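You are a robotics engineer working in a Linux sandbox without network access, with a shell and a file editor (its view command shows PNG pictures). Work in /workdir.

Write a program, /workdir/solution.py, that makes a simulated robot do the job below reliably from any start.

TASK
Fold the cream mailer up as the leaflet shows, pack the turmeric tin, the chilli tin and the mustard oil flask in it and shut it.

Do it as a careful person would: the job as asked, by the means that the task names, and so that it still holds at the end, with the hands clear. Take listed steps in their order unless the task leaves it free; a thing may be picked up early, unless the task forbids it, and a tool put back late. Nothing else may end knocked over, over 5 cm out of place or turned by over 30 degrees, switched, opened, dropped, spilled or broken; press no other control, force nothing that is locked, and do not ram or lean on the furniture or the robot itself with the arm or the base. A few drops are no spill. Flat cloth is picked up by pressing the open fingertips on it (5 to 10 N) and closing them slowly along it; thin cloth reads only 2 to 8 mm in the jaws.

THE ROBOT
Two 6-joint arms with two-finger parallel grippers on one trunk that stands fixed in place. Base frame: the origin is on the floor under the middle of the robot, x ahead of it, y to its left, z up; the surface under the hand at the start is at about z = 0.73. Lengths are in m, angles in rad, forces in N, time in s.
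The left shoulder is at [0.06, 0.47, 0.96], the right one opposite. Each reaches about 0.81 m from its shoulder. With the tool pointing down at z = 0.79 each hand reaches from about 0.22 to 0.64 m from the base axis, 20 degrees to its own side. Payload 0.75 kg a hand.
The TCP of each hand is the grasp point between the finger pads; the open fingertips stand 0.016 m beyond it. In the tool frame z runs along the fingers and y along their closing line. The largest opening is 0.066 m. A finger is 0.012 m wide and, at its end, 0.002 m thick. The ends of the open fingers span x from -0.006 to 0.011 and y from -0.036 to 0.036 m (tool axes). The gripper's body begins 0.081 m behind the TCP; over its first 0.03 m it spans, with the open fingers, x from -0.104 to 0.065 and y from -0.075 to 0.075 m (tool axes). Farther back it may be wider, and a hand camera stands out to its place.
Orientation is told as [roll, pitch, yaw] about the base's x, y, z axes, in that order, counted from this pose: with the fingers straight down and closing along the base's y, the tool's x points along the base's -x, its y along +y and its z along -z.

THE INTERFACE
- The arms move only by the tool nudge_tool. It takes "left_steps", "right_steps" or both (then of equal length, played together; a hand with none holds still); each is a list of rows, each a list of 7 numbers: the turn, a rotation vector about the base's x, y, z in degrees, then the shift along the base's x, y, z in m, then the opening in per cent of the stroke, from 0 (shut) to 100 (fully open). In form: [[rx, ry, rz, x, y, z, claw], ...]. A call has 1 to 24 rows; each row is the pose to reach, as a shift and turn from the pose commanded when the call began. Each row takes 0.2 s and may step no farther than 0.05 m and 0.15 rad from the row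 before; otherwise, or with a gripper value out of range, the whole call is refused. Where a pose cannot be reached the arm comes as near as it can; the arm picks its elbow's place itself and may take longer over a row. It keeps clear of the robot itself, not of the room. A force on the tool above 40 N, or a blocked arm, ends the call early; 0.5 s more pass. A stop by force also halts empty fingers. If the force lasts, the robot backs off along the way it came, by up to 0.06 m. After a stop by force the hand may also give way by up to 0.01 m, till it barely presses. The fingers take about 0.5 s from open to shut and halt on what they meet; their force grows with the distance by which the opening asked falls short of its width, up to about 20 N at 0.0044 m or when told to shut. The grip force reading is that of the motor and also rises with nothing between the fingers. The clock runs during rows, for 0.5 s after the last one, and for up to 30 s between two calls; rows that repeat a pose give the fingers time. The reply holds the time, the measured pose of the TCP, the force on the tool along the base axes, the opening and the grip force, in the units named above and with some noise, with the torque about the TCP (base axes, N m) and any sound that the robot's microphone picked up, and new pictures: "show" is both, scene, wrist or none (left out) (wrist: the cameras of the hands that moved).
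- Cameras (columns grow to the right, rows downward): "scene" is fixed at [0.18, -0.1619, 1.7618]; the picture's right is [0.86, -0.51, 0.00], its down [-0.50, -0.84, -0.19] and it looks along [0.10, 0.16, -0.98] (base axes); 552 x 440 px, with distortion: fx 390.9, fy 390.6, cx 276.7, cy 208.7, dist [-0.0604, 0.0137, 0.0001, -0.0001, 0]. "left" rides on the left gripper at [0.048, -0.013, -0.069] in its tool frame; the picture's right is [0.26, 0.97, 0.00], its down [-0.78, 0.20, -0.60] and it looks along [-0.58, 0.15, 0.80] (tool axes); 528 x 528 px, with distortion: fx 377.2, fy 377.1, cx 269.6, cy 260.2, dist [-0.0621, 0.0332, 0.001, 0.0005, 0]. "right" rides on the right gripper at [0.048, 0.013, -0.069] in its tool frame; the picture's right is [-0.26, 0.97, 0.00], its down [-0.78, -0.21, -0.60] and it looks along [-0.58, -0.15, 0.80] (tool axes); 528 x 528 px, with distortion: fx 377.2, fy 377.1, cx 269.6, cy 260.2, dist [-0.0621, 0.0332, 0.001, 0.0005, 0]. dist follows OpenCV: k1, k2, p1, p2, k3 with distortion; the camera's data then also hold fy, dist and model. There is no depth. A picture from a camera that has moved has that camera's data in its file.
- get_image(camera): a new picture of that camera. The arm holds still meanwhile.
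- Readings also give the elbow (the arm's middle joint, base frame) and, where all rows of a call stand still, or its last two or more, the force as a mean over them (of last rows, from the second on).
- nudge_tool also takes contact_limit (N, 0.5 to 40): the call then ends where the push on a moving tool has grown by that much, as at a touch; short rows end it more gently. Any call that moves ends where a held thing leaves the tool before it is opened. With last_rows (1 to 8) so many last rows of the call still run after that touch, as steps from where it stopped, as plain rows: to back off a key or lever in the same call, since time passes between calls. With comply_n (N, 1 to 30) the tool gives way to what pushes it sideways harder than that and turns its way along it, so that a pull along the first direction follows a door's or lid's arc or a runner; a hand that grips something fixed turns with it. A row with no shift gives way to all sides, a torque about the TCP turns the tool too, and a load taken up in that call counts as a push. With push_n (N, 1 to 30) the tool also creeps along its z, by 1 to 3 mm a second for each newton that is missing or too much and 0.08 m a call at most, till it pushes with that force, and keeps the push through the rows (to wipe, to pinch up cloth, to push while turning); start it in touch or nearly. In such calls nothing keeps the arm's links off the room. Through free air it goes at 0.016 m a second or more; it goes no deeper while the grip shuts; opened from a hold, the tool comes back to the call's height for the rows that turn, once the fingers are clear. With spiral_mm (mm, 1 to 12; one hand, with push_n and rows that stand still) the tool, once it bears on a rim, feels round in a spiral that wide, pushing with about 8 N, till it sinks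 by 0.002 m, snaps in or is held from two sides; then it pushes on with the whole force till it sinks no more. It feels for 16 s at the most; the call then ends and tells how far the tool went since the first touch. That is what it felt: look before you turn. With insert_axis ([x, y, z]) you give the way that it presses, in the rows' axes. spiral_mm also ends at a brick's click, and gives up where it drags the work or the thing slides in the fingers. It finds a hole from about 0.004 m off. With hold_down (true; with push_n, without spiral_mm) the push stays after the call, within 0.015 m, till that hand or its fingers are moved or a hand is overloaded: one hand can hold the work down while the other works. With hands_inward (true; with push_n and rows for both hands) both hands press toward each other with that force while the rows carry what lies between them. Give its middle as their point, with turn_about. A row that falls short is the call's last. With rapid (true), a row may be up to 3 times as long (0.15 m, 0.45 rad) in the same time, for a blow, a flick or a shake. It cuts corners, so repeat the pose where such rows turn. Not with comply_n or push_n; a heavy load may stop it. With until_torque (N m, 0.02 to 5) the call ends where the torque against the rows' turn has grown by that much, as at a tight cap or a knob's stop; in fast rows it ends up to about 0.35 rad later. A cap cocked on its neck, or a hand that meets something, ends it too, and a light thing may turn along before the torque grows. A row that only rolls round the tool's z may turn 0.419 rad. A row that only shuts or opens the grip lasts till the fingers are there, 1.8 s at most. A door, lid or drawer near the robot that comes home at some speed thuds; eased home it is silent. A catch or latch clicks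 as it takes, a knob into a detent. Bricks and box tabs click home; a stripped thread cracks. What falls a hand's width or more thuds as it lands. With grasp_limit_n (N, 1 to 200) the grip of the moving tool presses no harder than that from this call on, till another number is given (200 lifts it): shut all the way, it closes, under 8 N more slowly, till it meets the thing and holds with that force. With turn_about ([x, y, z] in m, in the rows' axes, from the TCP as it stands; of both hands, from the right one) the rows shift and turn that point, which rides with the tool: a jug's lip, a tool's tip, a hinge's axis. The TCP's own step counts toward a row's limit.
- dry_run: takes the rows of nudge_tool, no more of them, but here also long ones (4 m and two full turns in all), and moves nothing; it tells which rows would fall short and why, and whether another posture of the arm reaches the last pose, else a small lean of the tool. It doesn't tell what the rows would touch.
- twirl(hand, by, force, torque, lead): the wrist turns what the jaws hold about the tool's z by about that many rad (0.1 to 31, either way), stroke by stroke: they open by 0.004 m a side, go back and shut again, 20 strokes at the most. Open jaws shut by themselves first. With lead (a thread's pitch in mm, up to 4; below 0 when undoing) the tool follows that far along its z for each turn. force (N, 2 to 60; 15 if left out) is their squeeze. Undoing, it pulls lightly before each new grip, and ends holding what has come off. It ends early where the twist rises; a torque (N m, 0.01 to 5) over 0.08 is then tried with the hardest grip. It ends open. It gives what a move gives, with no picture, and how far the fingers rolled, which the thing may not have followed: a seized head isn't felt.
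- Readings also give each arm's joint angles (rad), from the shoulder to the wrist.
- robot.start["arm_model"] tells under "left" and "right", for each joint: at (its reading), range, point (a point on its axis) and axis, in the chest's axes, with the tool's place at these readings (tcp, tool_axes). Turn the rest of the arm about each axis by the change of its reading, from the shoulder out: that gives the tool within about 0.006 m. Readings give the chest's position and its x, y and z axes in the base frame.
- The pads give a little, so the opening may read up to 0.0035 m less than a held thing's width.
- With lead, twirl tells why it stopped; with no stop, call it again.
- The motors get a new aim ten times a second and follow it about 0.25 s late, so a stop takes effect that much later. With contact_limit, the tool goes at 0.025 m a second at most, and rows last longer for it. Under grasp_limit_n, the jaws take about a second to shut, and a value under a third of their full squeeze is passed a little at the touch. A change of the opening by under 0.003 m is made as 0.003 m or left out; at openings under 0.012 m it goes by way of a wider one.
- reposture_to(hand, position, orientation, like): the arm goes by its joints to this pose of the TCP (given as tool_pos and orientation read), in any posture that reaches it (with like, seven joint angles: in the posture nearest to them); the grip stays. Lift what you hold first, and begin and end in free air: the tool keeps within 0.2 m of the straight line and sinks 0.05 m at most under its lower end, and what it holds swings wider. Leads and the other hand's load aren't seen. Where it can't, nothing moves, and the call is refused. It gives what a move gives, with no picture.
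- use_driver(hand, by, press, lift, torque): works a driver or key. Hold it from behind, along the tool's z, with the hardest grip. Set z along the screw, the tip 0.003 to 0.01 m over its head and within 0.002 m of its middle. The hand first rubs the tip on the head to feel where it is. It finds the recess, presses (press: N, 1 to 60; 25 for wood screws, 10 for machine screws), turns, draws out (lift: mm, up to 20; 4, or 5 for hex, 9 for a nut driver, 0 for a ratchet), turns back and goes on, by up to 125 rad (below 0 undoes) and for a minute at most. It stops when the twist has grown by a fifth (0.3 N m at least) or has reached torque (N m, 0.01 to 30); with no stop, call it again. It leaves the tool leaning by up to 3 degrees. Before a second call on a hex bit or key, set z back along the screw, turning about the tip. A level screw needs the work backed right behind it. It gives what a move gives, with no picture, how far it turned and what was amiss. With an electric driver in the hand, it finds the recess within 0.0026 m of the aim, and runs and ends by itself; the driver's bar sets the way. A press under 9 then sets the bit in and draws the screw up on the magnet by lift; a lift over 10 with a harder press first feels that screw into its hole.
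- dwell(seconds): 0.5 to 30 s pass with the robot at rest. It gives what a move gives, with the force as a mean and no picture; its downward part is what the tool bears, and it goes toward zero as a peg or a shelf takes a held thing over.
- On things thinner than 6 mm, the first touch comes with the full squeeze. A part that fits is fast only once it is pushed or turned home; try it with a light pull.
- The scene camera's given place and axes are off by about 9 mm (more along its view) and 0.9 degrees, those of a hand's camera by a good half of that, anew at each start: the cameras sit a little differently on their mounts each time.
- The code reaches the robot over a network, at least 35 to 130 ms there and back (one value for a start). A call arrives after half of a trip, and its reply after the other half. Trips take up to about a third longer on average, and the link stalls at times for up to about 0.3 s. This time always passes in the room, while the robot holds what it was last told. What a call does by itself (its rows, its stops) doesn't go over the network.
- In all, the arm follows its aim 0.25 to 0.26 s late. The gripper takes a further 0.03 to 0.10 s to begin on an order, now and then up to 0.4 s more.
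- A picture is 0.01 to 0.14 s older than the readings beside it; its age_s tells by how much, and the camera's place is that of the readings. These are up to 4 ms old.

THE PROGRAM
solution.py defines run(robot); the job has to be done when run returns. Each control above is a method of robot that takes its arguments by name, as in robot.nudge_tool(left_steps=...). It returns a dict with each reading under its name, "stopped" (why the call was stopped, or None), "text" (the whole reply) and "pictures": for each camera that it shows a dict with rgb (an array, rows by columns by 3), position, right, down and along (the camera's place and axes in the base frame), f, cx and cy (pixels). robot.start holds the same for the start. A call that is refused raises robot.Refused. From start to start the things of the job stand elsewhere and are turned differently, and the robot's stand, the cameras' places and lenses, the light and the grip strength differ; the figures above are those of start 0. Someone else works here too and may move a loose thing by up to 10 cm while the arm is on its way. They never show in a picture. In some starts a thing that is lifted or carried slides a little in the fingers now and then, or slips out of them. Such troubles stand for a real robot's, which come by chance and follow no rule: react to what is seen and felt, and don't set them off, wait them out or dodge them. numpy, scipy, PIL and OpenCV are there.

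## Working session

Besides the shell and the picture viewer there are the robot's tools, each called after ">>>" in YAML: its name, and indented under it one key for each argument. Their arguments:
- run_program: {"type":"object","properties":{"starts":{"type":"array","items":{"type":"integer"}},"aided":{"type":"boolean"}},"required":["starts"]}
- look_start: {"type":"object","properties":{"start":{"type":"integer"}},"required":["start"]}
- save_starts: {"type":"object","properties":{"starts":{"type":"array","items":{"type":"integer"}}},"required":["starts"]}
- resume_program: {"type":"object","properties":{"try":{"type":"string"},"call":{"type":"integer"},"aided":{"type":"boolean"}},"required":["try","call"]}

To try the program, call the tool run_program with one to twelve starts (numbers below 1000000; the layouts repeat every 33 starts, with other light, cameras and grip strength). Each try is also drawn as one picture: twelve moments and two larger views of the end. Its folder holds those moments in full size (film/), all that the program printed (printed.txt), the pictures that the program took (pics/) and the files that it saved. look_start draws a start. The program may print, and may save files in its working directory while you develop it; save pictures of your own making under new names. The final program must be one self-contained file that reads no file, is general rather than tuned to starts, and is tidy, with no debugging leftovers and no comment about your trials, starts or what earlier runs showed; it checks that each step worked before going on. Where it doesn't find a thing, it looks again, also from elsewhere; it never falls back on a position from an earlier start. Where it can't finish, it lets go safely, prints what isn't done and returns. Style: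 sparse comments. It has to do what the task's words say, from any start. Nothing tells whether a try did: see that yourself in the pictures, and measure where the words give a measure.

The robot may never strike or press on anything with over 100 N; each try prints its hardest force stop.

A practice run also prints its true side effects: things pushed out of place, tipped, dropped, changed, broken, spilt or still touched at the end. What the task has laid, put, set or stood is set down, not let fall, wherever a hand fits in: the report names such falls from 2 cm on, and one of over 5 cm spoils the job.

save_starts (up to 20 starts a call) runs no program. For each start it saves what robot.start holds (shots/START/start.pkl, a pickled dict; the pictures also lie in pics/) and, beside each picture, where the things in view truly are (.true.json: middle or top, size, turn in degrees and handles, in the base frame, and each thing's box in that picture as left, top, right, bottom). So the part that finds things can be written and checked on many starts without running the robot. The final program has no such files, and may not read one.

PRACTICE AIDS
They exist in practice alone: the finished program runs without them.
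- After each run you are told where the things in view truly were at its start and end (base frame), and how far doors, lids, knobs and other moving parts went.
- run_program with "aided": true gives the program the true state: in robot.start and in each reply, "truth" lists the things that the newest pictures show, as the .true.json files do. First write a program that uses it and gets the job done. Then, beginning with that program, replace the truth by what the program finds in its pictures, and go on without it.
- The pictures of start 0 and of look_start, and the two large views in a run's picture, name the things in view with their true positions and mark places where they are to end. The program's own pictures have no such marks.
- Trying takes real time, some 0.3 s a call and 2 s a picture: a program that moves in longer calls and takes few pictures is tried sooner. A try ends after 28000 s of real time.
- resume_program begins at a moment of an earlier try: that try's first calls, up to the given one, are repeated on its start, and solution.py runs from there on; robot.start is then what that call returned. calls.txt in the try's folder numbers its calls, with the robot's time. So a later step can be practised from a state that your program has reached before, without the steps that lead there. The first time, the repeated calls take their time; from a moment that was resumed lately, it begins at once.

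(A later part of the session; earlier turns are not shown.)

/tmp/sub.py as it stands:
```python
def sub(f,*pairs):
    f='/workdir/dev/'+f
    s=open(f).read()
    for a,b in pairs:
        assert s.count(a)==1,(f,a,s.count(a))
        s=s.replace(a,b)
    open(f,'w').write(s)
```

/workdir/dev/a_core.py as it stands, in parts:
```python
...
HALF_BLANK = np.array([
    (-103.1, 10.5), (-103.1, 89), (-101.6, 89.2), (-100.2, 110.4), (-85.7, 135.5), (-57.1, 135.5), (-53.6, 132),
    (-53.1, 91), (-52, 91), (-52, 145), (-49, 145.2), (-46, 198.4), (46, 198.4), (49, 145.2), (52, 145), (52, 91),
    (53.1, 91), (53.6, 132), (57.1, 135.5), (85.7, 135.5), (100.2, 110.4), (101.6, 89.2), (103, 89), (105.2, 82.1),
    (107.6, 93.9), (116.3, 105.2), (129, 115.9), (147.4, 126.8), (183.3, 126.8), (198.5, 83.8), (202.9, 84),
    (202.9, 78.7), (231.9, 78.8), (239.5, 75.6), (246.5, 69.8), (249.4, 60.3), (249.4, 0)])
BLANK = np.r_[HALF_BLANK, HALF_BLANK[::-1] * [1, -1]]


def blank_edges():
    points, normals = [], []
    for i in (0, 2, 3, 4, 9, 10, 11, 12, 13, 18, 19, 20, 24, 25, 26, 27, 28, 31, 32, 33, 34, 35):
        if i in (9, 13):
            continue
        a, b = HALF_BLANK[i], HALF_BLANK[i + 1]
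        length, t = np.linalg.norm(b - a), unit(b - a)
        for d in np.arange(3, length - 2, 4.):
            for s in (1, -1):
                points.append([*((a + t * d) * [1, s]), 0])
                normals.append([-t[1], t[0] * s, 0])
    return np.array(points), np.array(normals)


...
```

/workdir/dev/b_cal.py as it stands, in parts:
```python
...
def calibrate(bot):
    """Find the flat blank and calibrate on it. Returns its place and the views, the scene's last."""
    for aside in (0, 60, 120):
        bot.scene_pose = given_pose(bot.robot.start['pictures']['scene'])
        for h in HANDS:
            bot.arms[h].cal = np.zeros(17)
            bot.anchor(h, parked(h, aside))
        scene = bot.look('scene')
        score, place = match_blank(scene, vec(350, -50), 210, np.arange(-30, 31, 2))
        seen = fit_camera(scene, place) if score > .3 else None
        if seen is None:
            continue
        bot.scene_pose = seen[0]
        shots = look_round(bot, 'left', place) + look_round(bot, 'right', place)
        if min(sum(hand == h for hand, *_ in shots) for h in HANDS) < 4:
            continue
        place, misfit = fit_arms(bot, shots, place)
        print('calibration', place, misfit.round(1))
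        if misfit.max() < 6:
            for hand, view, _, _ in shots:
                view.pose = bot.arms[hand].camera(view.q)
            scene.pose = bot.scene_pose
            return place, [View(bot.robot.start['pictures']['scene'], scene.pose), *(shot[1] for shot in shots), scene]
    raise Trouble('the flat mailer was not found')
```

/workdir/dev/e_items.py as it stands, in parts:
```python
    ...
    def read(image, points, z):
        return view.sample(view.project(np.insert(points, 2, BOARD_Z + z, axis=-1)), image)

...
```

```bash
cd /workdir; cat dev/f_steps.py
```

```text
# ---------------------------------------------------------------- folding

UP = vec(0, 0, 1)
WORK = vec(340, -20, 0)
REST = (0, 170, 198), (7, -60, 90)
Rim = namedtuple('Rim', 'hinge way radius slant finger lift')


class Folder:
    def __init__(self, bot, box):
        self.bot, self.box, self.pose = bot, box, box.pose
        self.effort = 1

    def go(self, speed=150, settle=0, **paths):
        """Swing each hand to the first pose of its path, and go on straight through the others."""
        paths = {h: p if isinstance(p, list) else [p] for h, p in paths.items()}
        self.bot.move(speed, settle, **{h: self.bot.swing(h, p[0]) + p[1:] for h, p in paths.items()})

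    def tip(self, hand):
        """Where the fingertips have got to, in the mailer's frame."""
        arm = self.bot.arms[hand]
        p, R = arm.pose()
        return self.box.local(hand, p + R @ tip_point(arm.gap, arm.finger))

    def rest(self):
        square = Box((np.clip(self.box.place[0], 300, 410), np.clip(self.box.place[1], -140, 100), 0))
        poses = {h: square.pose(h, *REST, STROKE) for h in HANDS}
        self.go(settle=1, **poses)
        for h in HANDS:
            if not self.bot.arms[h].anchored:
                self.bot.anchor(h, poses[h])

    def holder(self, hand, x, y, slant, press):
        """Poses of the shut fingertips over, and on, the place where they hold the blank down."""
        def held(above=0, brace=(0, 0, 0)):
            pose = self.pose(hand, (x, y, 2 + above), slant, push=(0, 0, 0) if above else vec(*brace) - press * UP)
            return self.about(pose, (x, y * SIDE[hand], 0), UP, np.clip(self.box.place[2], -5, 5) - self.box.place[2])
        return held

    def on_rim(self, hand, rim, fold, lip=0, out=0, push=0, down=0, lift=0):
        """An open finger's inner face against a flap's free edge, its tip lip below that edge."""
        along, across = rim.way * cos(fold) + UP * sin(fold), UP * cos(fold) - rim.way * sin(fold)
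        return self.pose(hand, rim.hinge + along * rim.radius + rim.way * out - UP * lip, rim.slant, STROKE, rim.finger,
                         lift * across - push * along - down * UP)

    def bite(self, hand, rim, held, push, lip, top, rest=0):
        """Raise a flap from the angle at which it rests, by friction on its edge."""
        bot, other, push = self.bot, OTHER[hand], push * self.effort
        least = 60 * lip / rim.radius
        start, down = ((rest, lip), 0) if rest > least + 2 else ((0, 0), 3)

        def edge(*args, **more):
            return self.on_rim(hand, rim, *args, **more)

        def braced(force):
            return held(0, .7 * force * rim.way * [1, -1, 1])

        bot.move(80, **{hand: [edge(start[0], -6, 7), edge(*start, 6, down=down)], other: held()})
        ramp = np.linspace(0, push, 2 + int(push / 3))
        bot.move(30, 1, **{hand: [edge(*start, push=f, down=down) for f in ramp], other: [braced(f) for f in ramp]})
        folds = np.linspace(max(least, start[0]), top, 2 + int(top / 14))
        easing = push * np.clip((62 - folds) / 25, 0, 1)
        bot.move(60 + rim.radius / 2, **{hand: [edge(a, lip - 1, push=f, lift=rim.lift) for a, f in zip(folds, easing)],
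                                         other: [braced(f) for f in easing]})

    def let_go(self, hand, rim, held, fold):
        """Draw the finger off the raised edge, and round it down to the board."""
        path = [self.on_rim(hand, rim, a, 0, 13, lift=rim.lift) for a in np.linspace(fold - 3, 8, 3)]
        self.bot.move(130, **{hand: path, OTHER[hand]: held()})

    def shift_blank(self, target):
        """Slide the flat blank under two fingertips."""
        held = {h: self.holder(h, 15, 112, (0, -30, 90), 8) for h in HANDS}
        self.go(**{h: [held[h](60), held[h](12)] for h in HANDS})
        self.bot.move(60, 1, **{h: held[h]() for h in HANDS})
        x, y = 7 * unit((target - self.box.place)[:2])
        self.box.place = target.copy()
        self.bot.move(30, 2, **{h: held[h](0, (x, y * SIDE[h], 0)) for h in HANDS})
        self.bot.move(100, **{h: [held[h](10), held[h](80)] for h in HANDS})

    def front_hand(self):
        """A turned mailer is taken on the side that is farther from the robot."""
        return 'left' if self.box.place[2] < -12 else 'right'

    def fold_front(self):
        """Raise the front wall by its edge and fold it well over."""
        hand = self.front_hand()
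        bot, other, aside = self.bot, OTHER[hand], 35 if self.box.place[2] < -12 else 0
        rim = Rim(vec(-51, 20 + aside, 0), vec(-1, 0, 0), 52.1, (2, 0, 90), 1, 3)
        held = self.holder(other, 25, 30 - aside, (0, -36, 90), 20)

        def face(fold, gap, push=0):
            across = vec(sin(fold), 0, cos(fold))
            return self.pose(hand, vec(-51 - 42 * cos(fold), 42 + aside, 1 + 42 * sin(fold)) - across, rim.slant, gap, 1, push * across)

        rest = min(self.box.folds['front'], 75)
        self.go(**{hand: self.on_rim(hand, rim, rest, -45, 7), other: [held(60), held(12)]})
        if rest < 8:
            self.bite(hand, rim, held, 9, 0, 33)
            self.let_go(hand, rim, held, 33)
        self.bite(hand, rim, held, 6.5 if rest < 30 else 2, 8, 75, rest)
        arc = (92, 50), (110, 40), (125, 30), (138, 30), (148, 30)
        bot.move(70, **{hand: [face(a, gap, 4) for a, gap in arc], other: [held(0, (-3.5 * sin(a), 0, -3)) for a, _ in arc]})
        bot.wait(10)
        bot.move(100, **{hand: [face(a, 30) for a in (125, 100, 75)] + [self.pose(hand, (-66, 42 + aside, 85), rim.slant, 30, 1)],
                         other: [held()] * 3 + [held(40)]})

    def about(self, pose, hinge, axis, angle):
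        o, R = self.box.point(*hinge), turn(rz(self.box.place[2]) @ axis * angle)
        return pose._replace(p=o + R @ (pose.p - o), R=R @ pose.R)

    def on_flap(self, hand):
        return self.holder(hand, -12, 154, (0, -31, 90), 18)

    def crease_back(self, hand):
        """Crease the back wall by tilting the base up by the front wall. Laid flat again, the base keeps the lid raised."""
        bot, other = self.bot, OTHER[hand]
        off_stand = np.clip(.6 * (WORK[0] - 3 - self.box.place[0]), 0, 18)
        front, wide = self.box.folds['front'] + off_stand, 30 + off_stand
        on_wall, on_flap = self.holder(other, 86, 78, (-11, -30, 55), 12), self.on_flap(other)

        def grip(gap, back=0):
            tip = vec(-51 - 30 * cos(front), 48 + back, 31 + back)
            return self.about(self.pose(hand, tip, (0, -36, 90), gap), (tip[0], 0, 31), vec(0, 1, 0), front - 90)

        def tilted(angle):
            return self.about(grip(0), (51, 0, 1), vec(0, 1, 0), angle)

        self.go(**{hand: [grip(wide, 60), grip(wide, 25), grip(wide)]})
        bot.move(40, 1, **{hand: grip(0)})
        if self.box.place[0] > WORK[0] + 4:
            self.box.place = vec(WORK[0] + 4, self.box.place[1], 0)
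            bot.move(60, 1, **{hand: grip(0)})
        self.go(**{other: [on_wall(70), on_wall(10), on_wall()]})
        bot.move(130, **{hand: [tilted(a) for a in np.linspace(0, 60, 5)[1:]]})
        bot.wait(3)
        bot.move(150, **{hand: [tilted(a) for a in (45, 30, 15, 0, 0, 0)],
                         other: [on_wall(), on_wall(20), on_wall(60), on_flap(65), on_flap(8), on_flap()]})
        bot.move(150, **{hand: [grip(wide), grip(wide), grip(wide, 60)]})

    def fold_back(self, hand):
        """Take the raised lid by its wing, get behind it and fold the back wall well over."""
        bot, other = self.bot, OTHER[hand]
        on_flap = self.on_flap(other)

        def behind(fold, r, y, back, push=0):
            across = vec(-sin(fold), 0, cos(fold))
            return self.pose(hand, vec(51 + r * cos(fold), y, 1 + r * sin(fold)) - 2 * across, (-back, -22, 90), push=push * across)

        if self.box.folds['back'] < 15:
            self.crease_back(hand)
        else:
            self.go(**{other: [on_flap(80), on_flap(30), on_flap()]})
        side = (-19, -34, 105)
        self.go(**{hand: [self.pose(hand, (60, 165, 95), (-10, -30, 100)), self.pose(hand, (186, 150, 70), side),
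                          self.pose(hand, (185, 91, 20), side)]})
        bot.move(100, **{hand: [self.pose(hand, tip, (-20, lean, spin)) for *tip, lean, spin in (
            (178, 97, 35, -32, 105), (160, 100, 68, -28, 105), (134, 100, 93, -26, 105), (103, 98, 110, -24, 100),
            (67, 95, 119, -22, 95))]})
        arc = [(94, 128, 90, 20), (101, 128, 50, 20), (108, 122, 0, 18), (118, 100, -35, 18), (128, 62, -45, 18), (136, 45, -45, 14)]
        bot.move(130, **{hand: [behind(*a) for a in arc]})
        bot.move(50, **{hand: behind(147, 42, -45, 10, 4)})
        bot.wait(10)
        bot.move(150, **{hand: [behind(*a) for a in arc[:2:-1]] + [behind(85, 130, 20, 22), behind(83, 215, 40, 15)]})
        bot.move(150, **{hand: self.pose(hand, (30, 140, 225), (0, -25, 90)), other: on_flap(60)})

    def on_base(self, hand):
        return self.holder(hand, -28, 41, (0, -14, 90), 11)

    def hold_base(self, hand):
        held = self.on_base(hand)
        return [held(110), held(50), held(10), held()]

    def fold_ear(self, hand, wall):
        """Push an ear round its crease and squeeze it against its wall, from where it springs back to square."""
        if wall == 'back':
            way, pitch, spin, z, clear, wall_x = 1, 0, -90, 32, vec(0, 55, 45), 54
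            arc = (61, 121, 64, 48), (32, 114, 64, 48), (21, 91, 64, 51), (26, 74, 64, 57), (32, 66, 58, 59), (46, 66, 9, 59)
        else:
            way, pitch, spin, z, clear, wall_x = -1, 3, 90, 27, vec(0, 10, 50), 52.5
            arc = (61, 120, 30, 12), (38, 118, 40, 12), (21, 97, 52, 12), (21, 76, 52, 12), (26, 62, 46, 12), (38.5, 58, 14, 12)

        def behind(x, y, gap, tilt, away=0):
            return self.pose(hand, vec(way * x, y, z) + away * clear, (pitch, -tilt, spin), gap, -1)

        start, end = (arc[0][0] + 17, *arc[0][1:]), (22, 108, 40, arc[0][3])
        return ([behind(*start, 1), behind(*start)], [behind(*a) for a in arc],
                [behind(x, y, wall_x - x, tilt) for x, y, _, tilt in arc[:1:-1]] + [behind(*end), behind(*end, 1)])

    def fold_ears(self, hand, walls):
        bot, other = self.bot, OTHER[hand]
        holding = {other: self.hold_base(other)}
        for wall in walls:
            to, on, off = self.fold_ear(hand, wall)
            turning = [self.pose(hand, (10, 170, 130), (0, -25, -90), 64)] if wall == 'back' else []
            self.go(170, **{hand: turning + to}, **holding)
            holding = {}
            bot.move(90, **{hand: on})
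            bot.wait(2)
            bot.move(120, **{hand: off})
        self.go(200, **{hand: self.pose(hand, (0, 170, 140), (0, -25, -90 if wall == 'back' else 90), STROKE),
                        other: self.on_base(other)(110)})

    def raise_side(self, hand):
        bot, other = self.bot, OTHER[hand]
        out, up = self.box.side_edge(hand)
        rest = np.arctan2(up, out) / D
        rim = Rim(vec(-24, 91, 0), vec(0, 1, 0), np.hypot(out, up), (0, -2, -180), -1, 1)
        held = self.on_base(other)
        self.go(200, **{hand: [self.on_rim(hand, rim, rest, lip, 7) for lip in (up - 110, -40)], other: self.hold_base(other)})
        if rest < 5:
            self.bite(hand, rim, held, 5, 6, 28)
            self.let_go(hand, rim, held, 28)
        self.bite(hand, rim, held, 2.5, 11, 74, rest)

        def outer(y, z, gap):
            return self.pose(hand, (-24, y, z), rim.slant, gap, -1)

        def on_crease(fold):
            return outer(92.5 + 52 * cos(fold), 52 * sin(fold) - 1, 4)

        bot.move(90, **{hand: [outer(121, 72, 22), outer(119, 47, 17)]})
        bot.move(40, 1, **{hand: on_crease(65)})
        bot.move(70, **{hand: [on_crease(a) for a in (45, 25, 8)]})
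        bot.move(110, **{hand: [on_crease(25), on_crease(42), outer(152, 60, 30), outer(160, 110, 40)]})
        bot.move(150, **{hand: outer(190, 150, STROKE), other: held(110)})

    def roll_side(self, hand):
        bot, other = self.bot, OTHER[hand]

        def inner(y, z, gap=STROKE, lean=-8, push=0):
            return self.pose(hand, (-22, y, z), (-2, lean, -180), gap, 1, (0, 0, -push))

        bot.heard = ''
        self.go(200, **{hand: [inner(186, 115), inner(184, 55)], other: self.hold_base(other)})
        bot.move(110, **{hand: [inner(145, 60), inner(110, 72), inner(90, 78)]})
        bot.move(80, **{hand: [inner(72, 76), inner(56, 66), inner(47, 54, 60), inner(46, 40, 49, -7, 2)]})
        bot.move(60, **{hand: [inner(52, 25, 41, -4, 3), inner(61, 14, 32, -2, 3)]})
        bot.move(40, 1, **{hand: inner(68, 8, 25, 0, 2)})
        bot.move(30, 2, **{hand: inner(88.5, 8, 0, 0)})
        for push in (18, 24, 27, 30, 30, 30):
            if 'click' not in bot.heard:
                bot.move(30, 4, **{hand: inner(88.5, 7, 0, 0, push)})
        bot.move(60, **{hand: [inner(88.5, 8, 0, 0), inner(76, 9, 25, 0), inner(76, 9, 25, 0)]})
        bot.move(150, **{hand: inner(76, 110, 25, 0), other: self.on_base(other)(110)})
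```

```bash
cd /workdir; cat dev/g_lid.py dev/h_main.py
```

```text
# ---------------------------------------------------------------- packing and shutting

LID = vec(52, 0, 53)
ACROSS = vec(0, 1, 0)
HOVER = 80


def hand_balls(hand, pose):
    """Balls (x, y, z, radius) that fill the hand; the first two are the fingertips."""
    balls = [(3.5, f * (pose.gap / 2 + y), z, r) for y, z, r in ((1, 12, 5), (4, -3, 10), (8, -22, 16), (12, -48, 23)) for f in (1, -1)]
    balls += [(0, y, -82, 27) for y in (-52, -20, 20, 52)] + [(46, -13 * SIDE[hand], -78, 22), (-85, 0, -112, 30), (-50, 0, -118, 22)]
    balls = np.array(balls + [(0, 0, z, 40) for z in (-125, -165, -205)])
    return np.c_[pose.p + balls[:, :3] @ pose.R.T, balls[:, 3]]


def item_balls(item, spot):
    ends = (-15, 15) if item is FLASK else (0,)
    return np.array([(*(spot.centre + along * vec(cos(spot.yaw), sin(spot.yaw))), BOARD_Z + 10, 22) for along in ends])


class Room:
    """What a hand has to keep clear of: the mailer, the other items, the robot's stand and the leaflet."""

    def __init__(self, box, spots, back):
        shape = Shape(box)
        middles = (shape.corners.min(1) + shape.corners.max(1))[EDGE_PANEL] / 2
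        card = np.r_[shape.points[::2], (shape.points + middles)[::3] / 2]
        self.balls = np.vstack([np.c_[card, np.ones(len(card))], *(item_balls(*found) for found in spots.items())])
        self.back = back

    def clearance(self, balls):
        x, z, r = balls[:, 0], balls[:, 2], balls[:, 3]
        apart = np.linalg.norm(balls[:, None, :3] - self.balls[:, :3], axis=2) - self.balls[:, 3]
        stand = np.hypot(np.maximum(x - 180, 0), np.maximum(z - 830, 0))
        leaflet = (self.back - x) * sin(61) + (z - BOARD_Z) * cos(61)
        return (np.minimum(apart.min(1), np.minimum(stand, leaflet)) - r).min()


Grasp = namedtuple('Grasp', 'azimuth tilt via lift')


class Packer(Folder):
    def over(self, point, azimuth, tilt, gap, above=0):
        return at(vec(*point[:2], BOARD_Z + 10 + above), lean(azimuth, tilt, azimuth + 180), gap)

    def route(self, item, spot, grasp, gap, above):
        """Poses from over the item to beside the mailer, while the hand turns square to that."""
        side = SIDE[item.hand]
        points = np.array([spot.centre, *(self.box.point(x, y * side, 0)[:2] for x, y in (*grasp.via, (-15, 225)))])
        reached = np.cumsum(np.r_[0, np.linalg.norm(np.diff(points, axis=0), axis=1) + 1])
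        count = 2 + int(max(reached[-1] / 30, abs(grasp.azimuth) / 15))
        return [self.over([np.interp(u * reached[-1], reached, p) for p in points.T], grasp.azimuth * (1 - u) + self.box.place[2] * u,
                          grasp.tilt * (1 - u) + np.clip(grasp.tilt, 12, 16) * u, gap, above) for u in np.linspace(0, 1, count)]

    def plan(self, item, spot, room):
        """The grasp and the route that leave most room, with little turn and lean of the hand."""
        hand, side, arm = item.hand, SIDE[item.hand], self.bot.arms[item.hand]

        def room_for(poses):
            if any(arm.solve(p.p + 6 * unit(p.p - shoulder(hand)), p.R) is None for p in poses):
                return -1000
            return min(room.clearance(hand_balls(hand, p)) for p in poses)

        bearing = np.arctan2(*(spot.centre - shoulder(hand)[:2])[::-1]) / D
        turns = (side * (spot.yaw - bearing)) % 180 + vec(0, 180) if item is FLASK else np.arange(15, 200, 15)
        options = []
        for azimuth, tilt in itertools.product(bearing + side * turns, (12, 18, 24, 30, 4, -4, -12)):
            free = room_for([self.over(spot.centre, azimuth, tilt, STROKE, above) for above in (0, 30, HOVER)])
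            options.append((min(free, 14) - abs(tilt - 12) / 3 - abs(azimuth) / 40, azimuth, tilt))
        x = self.box.local(hand, vec(*spot.centre, 0))[0]
        plans = []
        for merit, azimuth, tilt in sorted(options)[-5:]:
            for via, lift in itertools.product(((), ((x, 260),), ((x, 300), (0, 300))), (35, 70)):
                grasp = Grasp(azimuth, tilt, via, lift)
                free = min(room_for(self.route(item, spot, grasp, STROKE, HOVER)), room_for(self.route(item, spot, grasp, item.width, lift)))
                plans.append((merit + min(free, 20) - len(via) - lift / 20, grasp))
        merit, grasp = max(plans, key=lambda p: p[0])
        if merit < -20:
            raise Trouble(f'there is no room to take the {item.name}')
        return grasp

    def slot(self, item, tilt, gap, above=0, push=0):
        low = 2 + 10 + item.width / 2 * abs(sin(item.roll))
        pose = self.pose(item.hand, (1.6 * (tilt - 12), item.slot, low + above), (tilt, 0, -180), gap, push=(0, 0, -push))
        return self.about(pose, (0, item.slot * SIDE[item.hand], low + above), vec(1, 0, 0), item.roll * SIDE[item.hand])

    def holds(self, item):
        return abs(self.bot.arms[item.hand].gap - item.width + 1.5) < 4

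    def take(self, item, spot, room):
        """Go down on the item, looking at it on the way, and shut the fingers on it."""
        bot, hand = self.bot, item.hand
        grasp = self.plan(item, spot, room)
        self.go(**{hand: self.route(item, spot, grasp, STROKE, HOVER)[::-1]})
        for above in (HOVER, 35):
            bot.move(80, 1, **{hand: self.over(spot.centre, grasp.azimuth, grasp.tilt, STROKE, above)})
            seen = find_items(bot.look(hand), np.c_[spot.centre - 150, spot.centre + 150]).get(item)
            turned = 0 if seen is None else (seen.yaw - spot.yaw + 90) % 180 - 90
            if seen is None or np.linalg.norm(seen.centre - spot.centre) > 15 or abs(turned) > 12:
                bot.move(120, **{hand: self.route(item, spot, grasp, STROKE, HOVER)})
                raise Trouble(f'the {item.name} is not where it was')
            spot, grasp = seen, grasp._replace(azimuth=grasp.azimuth + turned)
        bot.move(50, 1, **{hand: [self.over(spot.centre, grasp.azimuth, grasp.tilt, STROKE, above) for above in (30, 0)]})
        bot.move(50, 2, **{hand: self.over(spot.centre, grasp.azimuth, grasp.tilt, 0)})
        if not self.holds(item):
            bot.move(50, 1, **{hand: self.over(spot.centre, grasp.azimuth, grasp.tilt, STROKE)})
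            bot.move(120, **{hand: self.route(item, spot, grasp, STROKE, HOVER)})
            raise Trouble(f'the {item.name} is not in the fingers')
        return spot, grasp

    def set_down(self, item, centre, azimuth, tilt, height):
        """Raise the held item to that height over the board, carry it to a place and set it down there."""
        bot, hand = self.bot, item.hand

        def there(gap, above=0):
            return self.over(centre, azimuth, tilt, gap, above)

        now = bot.aimed(hand)
        bot.move(70, holding=True, **{hand: Pose(now.p + UP * max(there(0, height).p[2] - now.p[2], 0), now.R, 0)})
        bot.move(90, holding=True, **{hand: bot.swing(hand, there(0, height))})
        bot.move(50, 2, holding=True, **{hand: [there(0, 8), there(0)._replace(push=-3 * UP)]})
        bot.move(40, 2, **{hand: there(STROKE)})
        bot.move(100, **{hand: there(STROKE, HOVER)})

    def pack(self, item, spot, room):
        bot, hand = self.bot, item.hand
        spot, grasp = self.take(item, spot, room)
        tilt = np.clip(grasp.tilt, 12, 16)
        beside = self.pose(hand, (-15, 160, 76), (tilt, 0, -180))
        try:
            bot.move(90, holding=True, **{hand: self.route(item, spot, grasp, 0, grasp.lift) + [beside, self.slot(item, tilt, 0, 62)]})
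            bot.move(50, 2, holding=True, **{hand: [self.slot(item, tilt, 0, 10), self.slot(item, tilt, 0, 0, 3)]})
        except Trouble:
            if self.holds(item):
                self.set_down(item, spot.centre, grasp.azimuth, grasp.tilt, 66)
            raise
        gap = item.width + 5
        bot.move(40, 2, **{hand: self.slot(item, tilt, gap)})
        bot.move(100, **{hand: [self.slot(item, tilt, gap, 90), self.pose(hand, (-25, 190, 150), (tilt, -10, -180), gap)]})

    def hold_side(self, hand, y, **others):
        """Press both open fingertips on the top of a side wall. Returns the way off it."""
        def on_wall(above=0, out=0, push=0):
            return self.pose(hand, (-23, y + out, 55 + above), (0, -50, 90), 38, push=(0, 0, -push))

        self.go(**{hand: on_wall(70, 30)}, **others)
        for _ in range(3):
            self.bot.move(100, 1, **{hand: on_wall(10)})
            self.bot.move(60, 1, **{hand: [on_wall(), on_wall(push=15)]})
            if self.tip(hand)[2] > 46:
                return [on_wall(3), on_wall(14, 10), on_wall(70, 30)]
            self.bot.move(60, **{hand: on_wall(20)})
            y -= 4
        raise Trouble('the side wall is not under the fingers')

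    def on_front(self, hand, gap, above=0, push=0):
        """Astride the front wall; the open hand stands forward, clear of the tuck flap."""
        return self.pose(hand, (-51.4 - max(gap / 2 - 6, 0), 10 + .3 * above, 24 + above), (0, -17, 90), gap, push=(0, 0, -push))

    def hold_front(self, hand, wide, push):
        self.go(**{hand: [self.on_front(hand, wide, above) for above in (110, 45, 0)]})
        self.bot.move(50, 1, **{hand: [self.on_front(hand, gap) for gap in (12, 0, 0)] + [self.on_front(hand, 0, push=push)]})
        if self.tip(hand)[2] > 38 or self.bot.arms[hand].gap > 9:
            raise Trouble('the front wall is not between the fingers')

    def leave_front(self, hand, wide):
        self.bot.move(60, **{hand: [self.on_front(hand, gap) for gap in (0, 14, 14, wide)]})
        self.bot.move(150, **{hand: self.on_front(hand, wide, 110)})

    def move_tray(self, target):
        """Slide the mailer by its front wall."""
        hand, wide = self.front_hand(), STROKE if self.box.folds['tuck'] > 20 else 24
        self.hold_front(hand, wide, 0)
        self.box.place = target.copy()
        self.bot.move(50, 2, **{hand: self.on_front(hand, 0)})
        self.leave_front(hand, wide)

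    def with_lid(self, pose):
        """A pose that is meant for the upright lid, carried along with the lid if that leans."""
        lid = self.box.folds['lid']
        return self.about(pose, LID, ACROSS, -lid) if lid > 6 else pose

    def fold_tuck(self, hand):
        """Pinch the tuck flap from the side and roll it over."""
        bot, other = self.bot, OTHER[hand]

        def grip(fold, gap, back=0):
            pose = self.pose(hand, LID + (0, 52 + back, 118 + .58 * back), (0, -60, 90), gap)
            return self.with_lid(self.about(pose, LID + 100 * UP, ACROSS, -fold))

        rest = max(self.box.folds['tuck'], 0)
        off = self.hold_side(other, 78, **{hand: [grip(0, 40, 90), grip(rest, 40, 70)]})
        bot.move(100, **{hand: grip(rest, 40)})
        bot.move(40, 1, **{hand: grip(rest, 0)})
        bot.move(100, **{hand: [grip(a, 0) for a in np.linspace(rest, 138, 10)[1:]]})
        bot.wait(6)
        bot.move(120, **{hand: [grip(a, 0) for a in (115, 95, 80)] + [grip(80, 30)] * 2 + [grip(80, 30, 70)]})
        self.go(200, **{hand: [grip(40, 30, 90), grip(0, 30, 90)], other: off})

    def fold_wing(self, hand):
        bot, other = self.bot, OTHER[hand]

        def behind(x, y, gap, push=(0, 0), away=0):
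            return self.with_lid(self.pose(hand, vec(x, y, 95) + away * vec(0, 55, 35), (0, -59, -90), gap, -1, (*push, 0)))

        arc = ((62, 113, 64), (33, 112, 64, (-2, -1)), (17, 99, 64, (-1.5, -2.5)), (17, 81, 64, (0, -3)), (23, 68, 64, (0, -2)),
               (33, 61, 58), (46, 61, 9))
        self.hold_front(other, STROKE, 10)
        self.go(200, **{hand: [behind(75, 113, 64, away=1), behind(75, 113, 64)]})
        bot.move(60, **{hand: [behind(*a) for a in arc]})
        bot.wait(2)
        bot.move(120, **{hand: [behind(x, y, 55 - x) for x, y in ((33, 61), (27, 69), (22, 86))]
                         + [behind(22, 103, 40), behind(22, 103, 40, away=1)]})
        self.leave_front(other, STROKE)

    def on_lid(self, hand, fold, r, tilt=0, gap=STROKE, above=0, press=0):
        """The rear fingertip on the lid, r from its crease, with the push that bends the lid that far."""
        spring = 0 if above else np.clip((fold - self.box.folds['lid']) / 15, 0, 1.5)
        tip = LID + ry(-fold) @ vec(1 + above, -25, r)
        return self.pose(hand, tip, (tilt, -18, -90), gap, 1, ry(-fold) @ vec(-spring - press, 0, 0))

    def astride(self, hand, fold, tuck, down):
        """One fingertip on the lid and the other so far down the tuck flap, which they hold at its angle."""
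        line = ry(-fold) @ (vec(1, 0, 71) - vec(0, 0, 100) - ry(-tuck) @ vec(1, 0, down))
        return self.on_lid(hand, fold, 71, np.arctan2(line[2], line[0]) / D, np.linalg.norm(line))

    def shut(self, hand):
        """Lower the lid, and keep the tuck flap bent in until its edge is well behind the front wall."""
        bot, other = self.bot, OTHER[hand]
        rest = np.clip(self.box.folds['tuck'], 55, 85)
        low = np.interp(rest, (60, 76), (56, 52))
        arc = [(a, 84) for a in np.linspace(np.clip(self.box.folds['lid'], 0, low - 4), low - 3, 6)]
        start = self.on_lid(hand, *arc[0], above=7)
        off = self.hold_side(other, 85.5, **{hand: [start._replace(p=start.p + 96 * UP), start]})
        bot.move(50, 1, **{hand: [self.on_lid(hand, *a) for a in (*arc, (low, 71))]})
        bot.move(40, 1, **{hand: [self.astride(hand, low, tuck, 29) for tuck in (rest + 4, 102)]})
        bot.move(80, **{other: off})
        bot.move(40, 1, **{hand: [self.astride(hand, low, tuck, 29) for tuck in (116, 130)]})
        bot.move(40, 1, **{hand: [self.astride(hand, *a) for a in ((63, 130, 29), (71, 125, 25), (77, 118, 19))]})
        bot.move(60, **{hand: self.on_lid(hand, 81, 71)})
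        bot.move(40, 3, **{hand: [self.on_lid(hand, 90, 71, press=press) for press in (1, 10)]})
        bot.move(80, **{hand: [self.on_lid(hand, 90, 71, above=above) for above in (1, 90)]})


# ---------------------------------------------------------------- the job

Step = namedtuple('Step', 'name action hoped')
TRIES = 5


class Job(Packer):
    """Looks at the mailer, does the first step that is still open, and looks again."""

    def __init__(self, bot, box, board, leaflet):
        super().__init__(bot, box)
        self.board, self.leaflet, self.home = board, leaflet, vec(WORK[0], box.place[1], 0)
        self.bounds = (180, box.place[0] + 290), (box.place[1] - 520, box.place[1] + 520)
        self.spots, self.packed, self.clicked, self.tries = {}, {}, set(), Counter()

    def note_items(self, views):
        for view in views:
            for item, spot in find_items(view, self.bounds).items():
                self.spots[item] = spot
                self.packed[item] = (np.abs(self.box.local('left', vec(*spot.centre, 0))[:2]) < [34, 72]).all()

    def survey(self, hoped):
        if self.box.folds['tuck'] > 20:
            hoped = {'tuck': self.box.folds['tuck'], **hoped}
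        for _ in range(3):
            self.rest()
            views, before = [self.bot.look(camera) for camera in (*HANDS, 'scene')], self.box.place
            share = fit_box(views, self.board, self.box, hoped)
            if share > .8 and np.linalg.norm((self.box.place - before) * [1, 1, 3]) < 25:
                break
        else:
            raise Trouble('the mailer is not seen clearly')
        for hand in HANDS:
            wall = dict.fromkeys((f'{hand} {part}' for part in ('outer', 'top', 'inner', 'front ear', 'back ear')), 89.7)
            wall.update(front=88.5, back=89)
            outer, rolled = self.box.side_folds(hand)
            if outer > 77 and rolled > 155 and (hand in self.clicked or self.tries[f'roll the {hand} side'] >= 3):
                self.box.folds.update(wall)
                self.box.locked.update(wall)
        self.note_items(views[::-1])

    def search(self, item):
        """Look for the item from one place after another."""
        bot = self.bot
        for hand in (item.hand, OTHER[item.hand]):
            for x, y, tilt in ((110, 280, 25), (0, 340, 15), (200, 180, 40), (60, 420, 25), (-30, 180, 10)):
                if item in self.spots:
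                    return
                side = SIDE[hand]
                pose = looking_at(bot.arms[hand], self.box.point(x, y * side, 0), lean(0, tilt, 180), 320)
                if bot.arms[hand].solve(pose.p, pose.R) is not None:
                    self.go(settle=1, **{hand: pose})
                    self.note_items([bot.look('scene'), bot.look(hand)])
            self.rest()
        if item not in self.spots:
            raise Trouble(f'the {item.name} was not found')

    def room(self):
        return Room(self.box, self.spots, min(self.leaflet, self.bounds[0][1]))

    def fetch(self, item):
        self.search(item)
        if not self.packed[item]:
            self.pack(item, self.spots.pop(item), self.room())

    def margin(self, item, spot):
        """How far the item lies from where the mailer will be folded and packed."""
        y = self.home[1]
        low, high = vec(WORK[0] - 55, min(y - 213, WORK[1] - 160)), vec(WORK[0] + 95, max(y + 213, WORK[1] + 160))
        balls = item_balls(item, spot)
        return (np.linalg.norm(balls[:, :2] - np.clip(balls[:, :2], low, high), axis=1) - balls[:, 3]).min()

    def set_aside(self, item):
        spot, side = self.spots.pop(item), SIDE[item.hand]
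        room = self.room()

        def merit(target):
            apart = room.clearance(item_balls(item, target))
            return min(self.margin(item, target), 35) + min(apart, 60) - np.linalg.norm(target.centre - spot.centre) / 20

        targets = [Spot(vec(x, self.home[1] + y * side), 20 * side) for x in range(360, 461, 25) for y in range(260, 341, 20)]
        target, (_, grasp) = max(targets, key=merit), self.take(item, spot, room)
        self.set_down(item, target.centre, target.yaw, grasp.tilt, 45)

    def roll(self, hand):
        self.roll_side(hand)
        if 'click' in self.bot.heard:
            self.clicked.add(hand)

    def astray(self, target, slack):
        off = self.box.place - target
        return np.linalg.norm(off * [1, 1, 4]) > slack or off[0] < -11

    def forming_step(self):
        box, folds = self.box, self.box.folds
        loose = [hand for hand in ('right', 'left') if f'{hand} outer' not in box.locked]
        eared = max(folds[f'{hand} {wall} ear'] for hand in HANDS for wall in ('front', 'back')) > 45
        if not loose:
            return None
        # Where the leaflet leaves the flat blank too little room, it is turned so that a hand gets at its front edge.
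        depth = self.leaflet - BLANK[:, 0].max() - 3
        cramped = depth < WORK[0] - 7
        flat = vec(min(WORK[0], depth - 6 * cramped), self.home[1], 0)
        if folds['front'] < 8:
            for item in ITEMS:
                if item not in self.spots:
                    return Step(f'find the {item.name}', lambda: self.search(item), {})
                if self.margin(item, self.spots[item]) < 0:
                    return Step(f'set the {item.name} aside', lambda: self.set_aside(item), {})
            target = flat + [0, 0, -25 * cramped]
            if box.place[0] < target[0] - 7 or self.astray(target, 40 if cramped else 80):
                return Step('shift the blank', lambda: self.shift_blank(target), {})
        if folds['front'] < 78 and folds['back'] < 15:
            return Step('fold the front wall', self.fold_front, {'front': 87})
        target, slack = (self.home, 30) if folds['back'] > 15 else (flat, 30 if cramped else 80)
        if self.astray(target, slack):
            return Step('move the mailer back', lambda: self.move_tray(target), {})
        if folds['back'] < 74 and not eared:
            return Step('fold the back wall', lambda: self.fold_back('right'), {'back': 85})
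        for hand in loose:
            walls = [wall for wall in ('front', 'back') if folds[f'{hand} {wall} ear'] < 68]
            if walls and folds[f'{hand} outer'] < 15:
                return Step(f'fold the {hand} ears', lambda: self.fold_ears(hand, walls), {f'{hand} {wall} ear': 90 for wall in walls})
        for hand in loose[::-1]:
            out, up = box.side_edge(hand)
            if out > 60 and up < 60:
                return Step(f'raise the {hand} side', lambda: self.raise_side(hand), {f'{hand} outer': 27, f'{hand} top': 38})
        hand = loose[0]
        return Step(f'roll the {hand} side', lambda: self.roll(hand), {f'{hand} {part}': 90 for part in ('outer', 'top', 'inner')})

    def closing_step(self):
        folds = self.box.folds
        if folds['lid'] > 85:
            return None
        if folds['lid'] < 14:
            if self.astray(WORK, 24):
                return Step('move the tray', lambda: self.move_tray(WORK), {})
            for item in ITEMS:
                if not self.packed.get(item):
                    return Step(f'pack the {item.name}', lambda: self.fetch(item), {})
            if folds['tuck'] < 68 and folds['right wing'] < 45:
                return Step('fold the tuck flap', lambda: self.fold_tuck('right'), {'tuck': 80})
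            for hand in ('right', 'left'):
                if folds[f'{hand} wing'] < 83:
                    return Step(f'fold the {hand} wing', lambda: self.fold_wing(hand), {f'{hand} wing': 93})
        return Step('shut the lid', lambda: self.shut('left'), {'lid': 90, 'tuck': 89})

    def attempt(self, step):
        self.tries[step.name] += 1
        if self.tries[step.name] > TRIES:
            raise Trouble(f'could not {step.name}')
        self.effort = .85 + .15 * self.tries[step.name]
        try:
            step.action()
        except Trouble as trouble:
            print(f'{step.name}: {trouble}')
            self.bot.withdraw()
        self.survey(step.hoped)

    def work(self):
        while step := self.forming_step() or self.closing_step():
            self.attempt(step)


def run(robot):
    bot = Robot(robot)
    try:
        place, views = calibrate(bot)
        job = Job(bot, Box(place), find_board(views[-1], place), find_leaflet(views[-1], place))
        job.note_items(views)
        job.survey({})
        job.work()
        print('The mailer is folded, packed and shut.')
    except Trouble as trouble:
        bot.withdraw()
        print(f'Not done: {trouble}.')
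```

```bash
cd /workdir; cat dev/z_dev.py dev/full.py dev/sm.sh dev/tt.sh; cat /tmp/sub.py
```

```text
# ================================================================ development only
import pickle, os, sys, time, traceback
np.set_printoptions(precision=2, suppress=True, linewidth=170)
class Proxy:
    def __init__(s, robot): s._r = robot; s.start = robot.start; s.Refused = robot.Refused; s.n = 0; s.truth = {}; s.log = []
    def __getattr__(s, name):
        f = getattr(s._r, name)
        def call(**kw):
            r = f(**kw); s.n += 1
            for t in r.get('truth') or []: s.truth[t['name'].replace('cream mailer ', '')] = dict(t, n=s.n)
            odd = [l for l in r['text'].split('\n') if not re.match(r'(left_|right_|chest|t:|left joints|right joints|taken)', l)]
            if odd: print('  NOTE', s.n, name, odd)
            return r
        return call
def angles(bot, cams=('scene',), tag=''):
    p = bot.robot; n0 = p.n
    for c in cams: snap(bot, c)
    T = {k: v for k, v in p.truth.items() if v['n'] > n0}
    short = lambda k: ''.join(w[0] for w in k.split()).upper()
    print(tag, f'[{p.n}]', 'box', *([T['cream mailer'][k] for k in ('centre', 'yaw', 'tilt')] if 'cream mailer' in T else []), {short(k): v['now'] for k, v in sorted(T.items()) if 'now' in v and abs(v['now']) > .5})
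def snap(bot, cam):
    return bot.look(cam)
_look = Robot.look
def _logged_look(self, camera):
    v = _look(self, camera)
    if isinstance(self.robot, Proxy):
        os.makedirs('views', exist_ok=True)
        pickle.dump(dict(cam=camera, rgb=v.rgb, K=v.K, dist=v.dist, pose=v.pose, hands={h: (*a.pose(), a.gap) for h, a in self.arms.items()}, q={h: a.q for h, a in self.arms.items()},
                         truth={k: t for k, t in self.robot.truth.items() if t['n'] == self.robot.n}), open(f'views/{self.robot.n:03d}_{camera}.pkl', 'wb'))
    return v
Robot.look = _logged_look
def checkpoint(bot, name, **extra):
    r = bot.robot; bot.robot = None; rep = bot.reply; bot.reply = None
    state = {k: v for k, v in bot.__dict__.items() if k != 'arms'}; state['arms'] = {h: dict(a.__dict__, command=tuple(a.command[:2])) for h, a in bot.arms.items()}
    pickle.dump((state, extra, r.n), open(f'ck_{name}.pkl', 'wb')); bot.robot = r; bot.reply = rep
    print('checkpoint', name, 'at call', r.n)
def restore(robot, path):
    state, extra, n = pickle.load(open(path, 'rb'))
    bot = Robot.__new__(Robot); bot.__dict__.update(state); bot.robot = Proxy(robot); bot.robot.n = n; bot.reply = robot.start
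    for h, d in list(bot.arms.items()):
        a = Arm.__new__(Arm); a.__dict__.update(dict(goal=d.get('aim'), push=np.zeros(3), finger=0, load=np.zeros(6), anchored=True)); a.__dict__.update(d); bot.arms[h] = a; a.command = Pose(*a.command[:2], a.claw)
    return bot, extra
def tip(bot, h, f=0):
    a = bot.arms[h]; p, R = a.pose(); return p + R @ tip_point(a.gap, f)
_take = Robot.take
def _logged_take(self, reply):
    _take(self, reply)
    with open('joints.pkl', 'ab') as f:
        pickle.dump({h: (a.q, None if a.command is None else inverse(h, *a.command[:2]), a.goal, a.force, reply[h + '_ft_torque'], a.gap, reply[h + '_grip_force']) for h, a in self.arms.items()}, f)
Robot.take = _logged_take
def where(bot, box, h, f=0): return box.local(h, tip(bot, h, f * SIDE[h])).round(1)
def true_box(bot, cams=('scene',)):
    angles(bot, cams); t = bot.robot.truth['cream mailer']; return vec(1000 * t['centre'][0], 1000 * t['centre'][1], (t['yaw'] + 180) % 180 - 90)
TRACE = dict(cams=None, box=None)
def _trace(bot, what):
    if TRACE['cams'] is None: return
    box = TRACE['box']; fr = sys._getframe(2)
    if fr.f_code.co_name == 'go': fr = fr.f_back
    print(f"{fr.f_code.co_name[:10]} t{bot.reply['t']:.0f}", *[f"{h[0].upper()} {box.local(h, tip(bot, h, round(a.finger))).round(0).astype(int).tolist()} g{a.gap:.0f} F{a.force.round(0).astype(int).tolist()}".replace(', ', ',') for h, a in bot.arms.items()], end=' ')
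    angles(bot, TRACE['cams']) if TRACE['cams'] and fr.f_code.co_name != 'rest' else print(f'[{bot.robot.n}]')
_move, _wait = Robot.move, Robot.wait
def _m(self, *a, **k):
    try: _move(self, *a, **k)
    finally: _trace(self, 'move')
def _w(self, *a, **k): _wait(self, *a, **k); _trace(self, 'wait')
Robot.move, Robot.wait = _m, _w
SHORT = {'front': 'FW', 'back': 'BW', 'lid': 'L', 'tuck': 'TF', 'base': 'base'}
for _h in HANDS:
    for _a, _b in dict(FE='front ear', BE='back ear', OW='outer', WT='top', IW='inner', LW='wing').items(): SHORT[_h + ' ' + _b] = _h[0].upper() + _a
def compare(job):
    p = job.bot.robot; T = {k: v for k, v in p.truth.items() if v['n'] > p.n - 3}
    tr = {''.join(w[0] for w in k.split()).upper(): v['now'] for k, v in T.items() if 'now' in v}
    t = T.get('cream mailer'); out = [f"SEEN[{p.n}] t{job.bot.reply['t']:.0f}", '%.0f,%.0f,%.1f' % tuple(job.box.place)]
    if t: out.append('(%.0f,%.0f,%.0f,tilt%s)' % (1000 * t['centre'][0], 1000 * t['centre'][1], (t['yaw'] + 180) % 180 - 90, t['tilt']))
    for k, v in job.box.folds.items():
        w = tr.get(SHORT[k])
        if k not in job.box.locked and (abs(v) > 3 or (w and abs(w) > 2)) or (w and abs(w - v) > 3): out.append(f"{SHORT[k]}{v:.0f}" + (f"/{w:.0f}" if w is not None else ''))
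    for it in ITEMS:
        sp, t = job.spots.get(it), T.get(it.name)
        loc = lambda c: '%.0f,%.0f' % tuple(job.box.local('left', vec(*c[:2], 0))[:2])
        out.append(f"{it.name[0]}:" + (loc(sp.centre) if sp else '-') + (f"/{loc(1000 * vec(*t['centre']))}" + (f" TILT{t['tilt']}" if t['tilt'] else '') if t and (not sp or t['tilt'] or np.linalg.norm(sp.centre - 1000 * vec(*t['centre'][:2])) > 6) else ''))
    print(*out)
_survey, _attempt = Job.survey, Job.attempt
def _s(self, hoped):
    TRACE['box'] = self.box
    try: _survey(self, hoped)
    finally: compare(self)
    r = self.bot.robot; bot = self.bot
    state = {k: v for k, v in bot.__dict__.items() if k not in ('arms', 'robot', 'reply')}
    state['arms'] = {h: dict(a.__dict__, command=tuple(a.command[:2])) for h, a in bot.arms.items()}
    extra = dict(place=self.box.place, folds=self.box.folds, locked=self.box.locked, spots={it.name: tuple(sp) for it, sp in self.spots.items()},
                 job={k: v for k, v in self.__dict__.items() if k not in ('bot', 'box', 'pose', 'spots', 'packed')})
    pickle.dump((state, extra, r.n), open(f'ck_{r.n}.pkl', 'wb'))
def _a(self, step):
    print('STEP', step.name); _attempt(self, step)
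Job.survey, Job.attempt = _s, _a
def resume(robot, path, cams=()):
    bot, ex = restore(robot, '/workdir/runs/' + path); box = Box(ex['place']); box.folds.update(ex['folds']); box.locked = ex['locked']
    job = Job(bot, box, ex['job'].get('board', BLANK[:4]), 700); job.__dict__.update(ex['job']); job.spots = {it: Spot(*ex['spots'][it.name][:2]) for it in ITEMS if it.name in ex['spots']}
    job.packed = {it: (np.abs(box.local('left', vec(*sp.centre, 0))[:2]) < [34, 72]).all() for it, sp in job.spots.items()}
    TRACE.update(cams=cams, box=box); return job
_run = run
def full(robot):
    TRACE.update(cams=(), box=Box((348, -20, 0)))
    _run(Proxy(robot))
def steps(job, n=99):
    try:
        while n and (step := job.forming_step() or job.closing_step()):
            job.attempt(step); n -= 1
    except Trouble as t: print('Not done:', t)
def run(robot):
    full(robot)
    print(' ' * 2600, 'end')
for n in "$@"; do for d in /workdir/runs/${n}_*; do echo "## $d"; grep -E "^(SEEN|STEP|Not done|The mailer|Traceback|calibration|[a-z ]+: [a-z])|Error|NOTE" $d/printed.txt | sed 's/^  NOTE/ N/' | cut -c1-${W:-200}; done; done
sed "s/'//g; s/, 0.743//; s/: /:/g; s/, /,/g" /workdir/runs/$1_*/printed.txt | sed -E 's/,?[LR](FE|BE|OW|WT|IW):[0-9.-]+//g' | grep -v "stops so far: [0-9]*,the hardest at [0-9]* N\]$" | cut -c1-${W:-230}
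def sub(f,*pairs):
    f='/workdir/dev/'+f
    s=open(f).read()
    for a,b in pairs:
        assert s.count(a)==1,(f,a,s.count(a))
        s=s.replace(a,b)
    open(f,'w').write(s)
```

```bash
cd /workdir; python3 - <<'E'
exec(open('/tmp/sub.py').read())
sub('b_cal.py',("        print('calibration', place, misfit.round(1))\n",""))
sub('a_core.py',("""    for i in (0, 2, 3, 4, 9, 10, 11, 12, 13, 18, 19, 20, 24, 25, 26, 27, 28, 31, 32, 33, 34, 35):
        if i in (9, 13):
            continue
""","""    for i in OUTER_EDGES:
"""),("BLANK = np.r_[HALF_BLANK, HALF_BLANK[::-1] * [1, -1]]\n","BLANK = np.r_[HALF_BLANK, HALF_BLANK[::-1] * [1, -1]]\nOUTER_EDGES = 0, 2, 3, 4, 10, 11, 12, 18, 19, 20, 24, 25, 26, 27, 28, 31, 32, 33, 34, 35\n"))
E
cat > dev/clean.sh <<'E'
cd /workdir; cat dev/a_core.py dev/b_cal.py dev/c_box.py dev/d_see.py dev/e_items.py dev/f_steps.py dev/g_lid.py dev/h_main.py > solution.py; python3 -m py_compile solution.py
E
sh dev/clean.sh; python3 -m pyflakes solution.py 2>&1 | head; cat > dev/unused.py <<'E'
import ast,re,collections
src=open('/workdir/solution.py').read(); t=ast.parse(src)
loads=collections.Counter()
for n in ast.walk(t):
    if isinstance(n,ast.Name) and isinstance(n.ctx,ast.Load): loads[n.id]+=1
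    if isinstance(n,ast.Attribute) and isinstance(n.ctx,ast.Load): loads[n.attr]+=1
for n in ast.walk(t):
    if isinstance(n,(ast.FunctionDef,ast.ClassDef)) and not loads[n.name] and n.name not in('run','__init__'): print('unused def',n.name)
    if isinstance(n,ast.Attribute) and isinstance(n.ctx,ast.Store) and not loads[n.attr]: print('unused attr',n.attr)
    if isinstance(n,(ast.Import,ast.ImportFrom)):
        for a in n.names:
            if not loads[a.asname or a.name]: print('unused import',a.name)
    if isinstance(n,ast.FunctionDef):
        st={m.id for m in ast.walk(n) if isinstance(m,ast.Name) and isinstance(m.ctx,ast.Store)}|{a.arg for a in n.args.args}
        ld={m.id for m in ast.walk(n) if isinstance(m,ast.Name) and isinstance(m.ctx,ast.Load)}
        u=st-ld-{'_','self'}
        if u: print(n.name,'unused',u)
for n in t.body:
    if isinstance(n,ast.Assign):
        for m in ast.walk(n.targets[0]):
            if isinstance(m,ast.Name) and not loads[m.id]: print('unused const',m.id)
print('lines',src.count('\n'),'longest',max(map(len,src.split('\n'))))
E
python3 dev/unused.py; grep -n "open(\|pickle\|truth\|#" solution.py | grep -v "# -----"
```

```text
python3.13: No module named pyflakes
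lines 1703 longest 141
1627:        # Where the leaflet leaves the flat blank too little room, it is turned so that a hand gets at its front edge.
```

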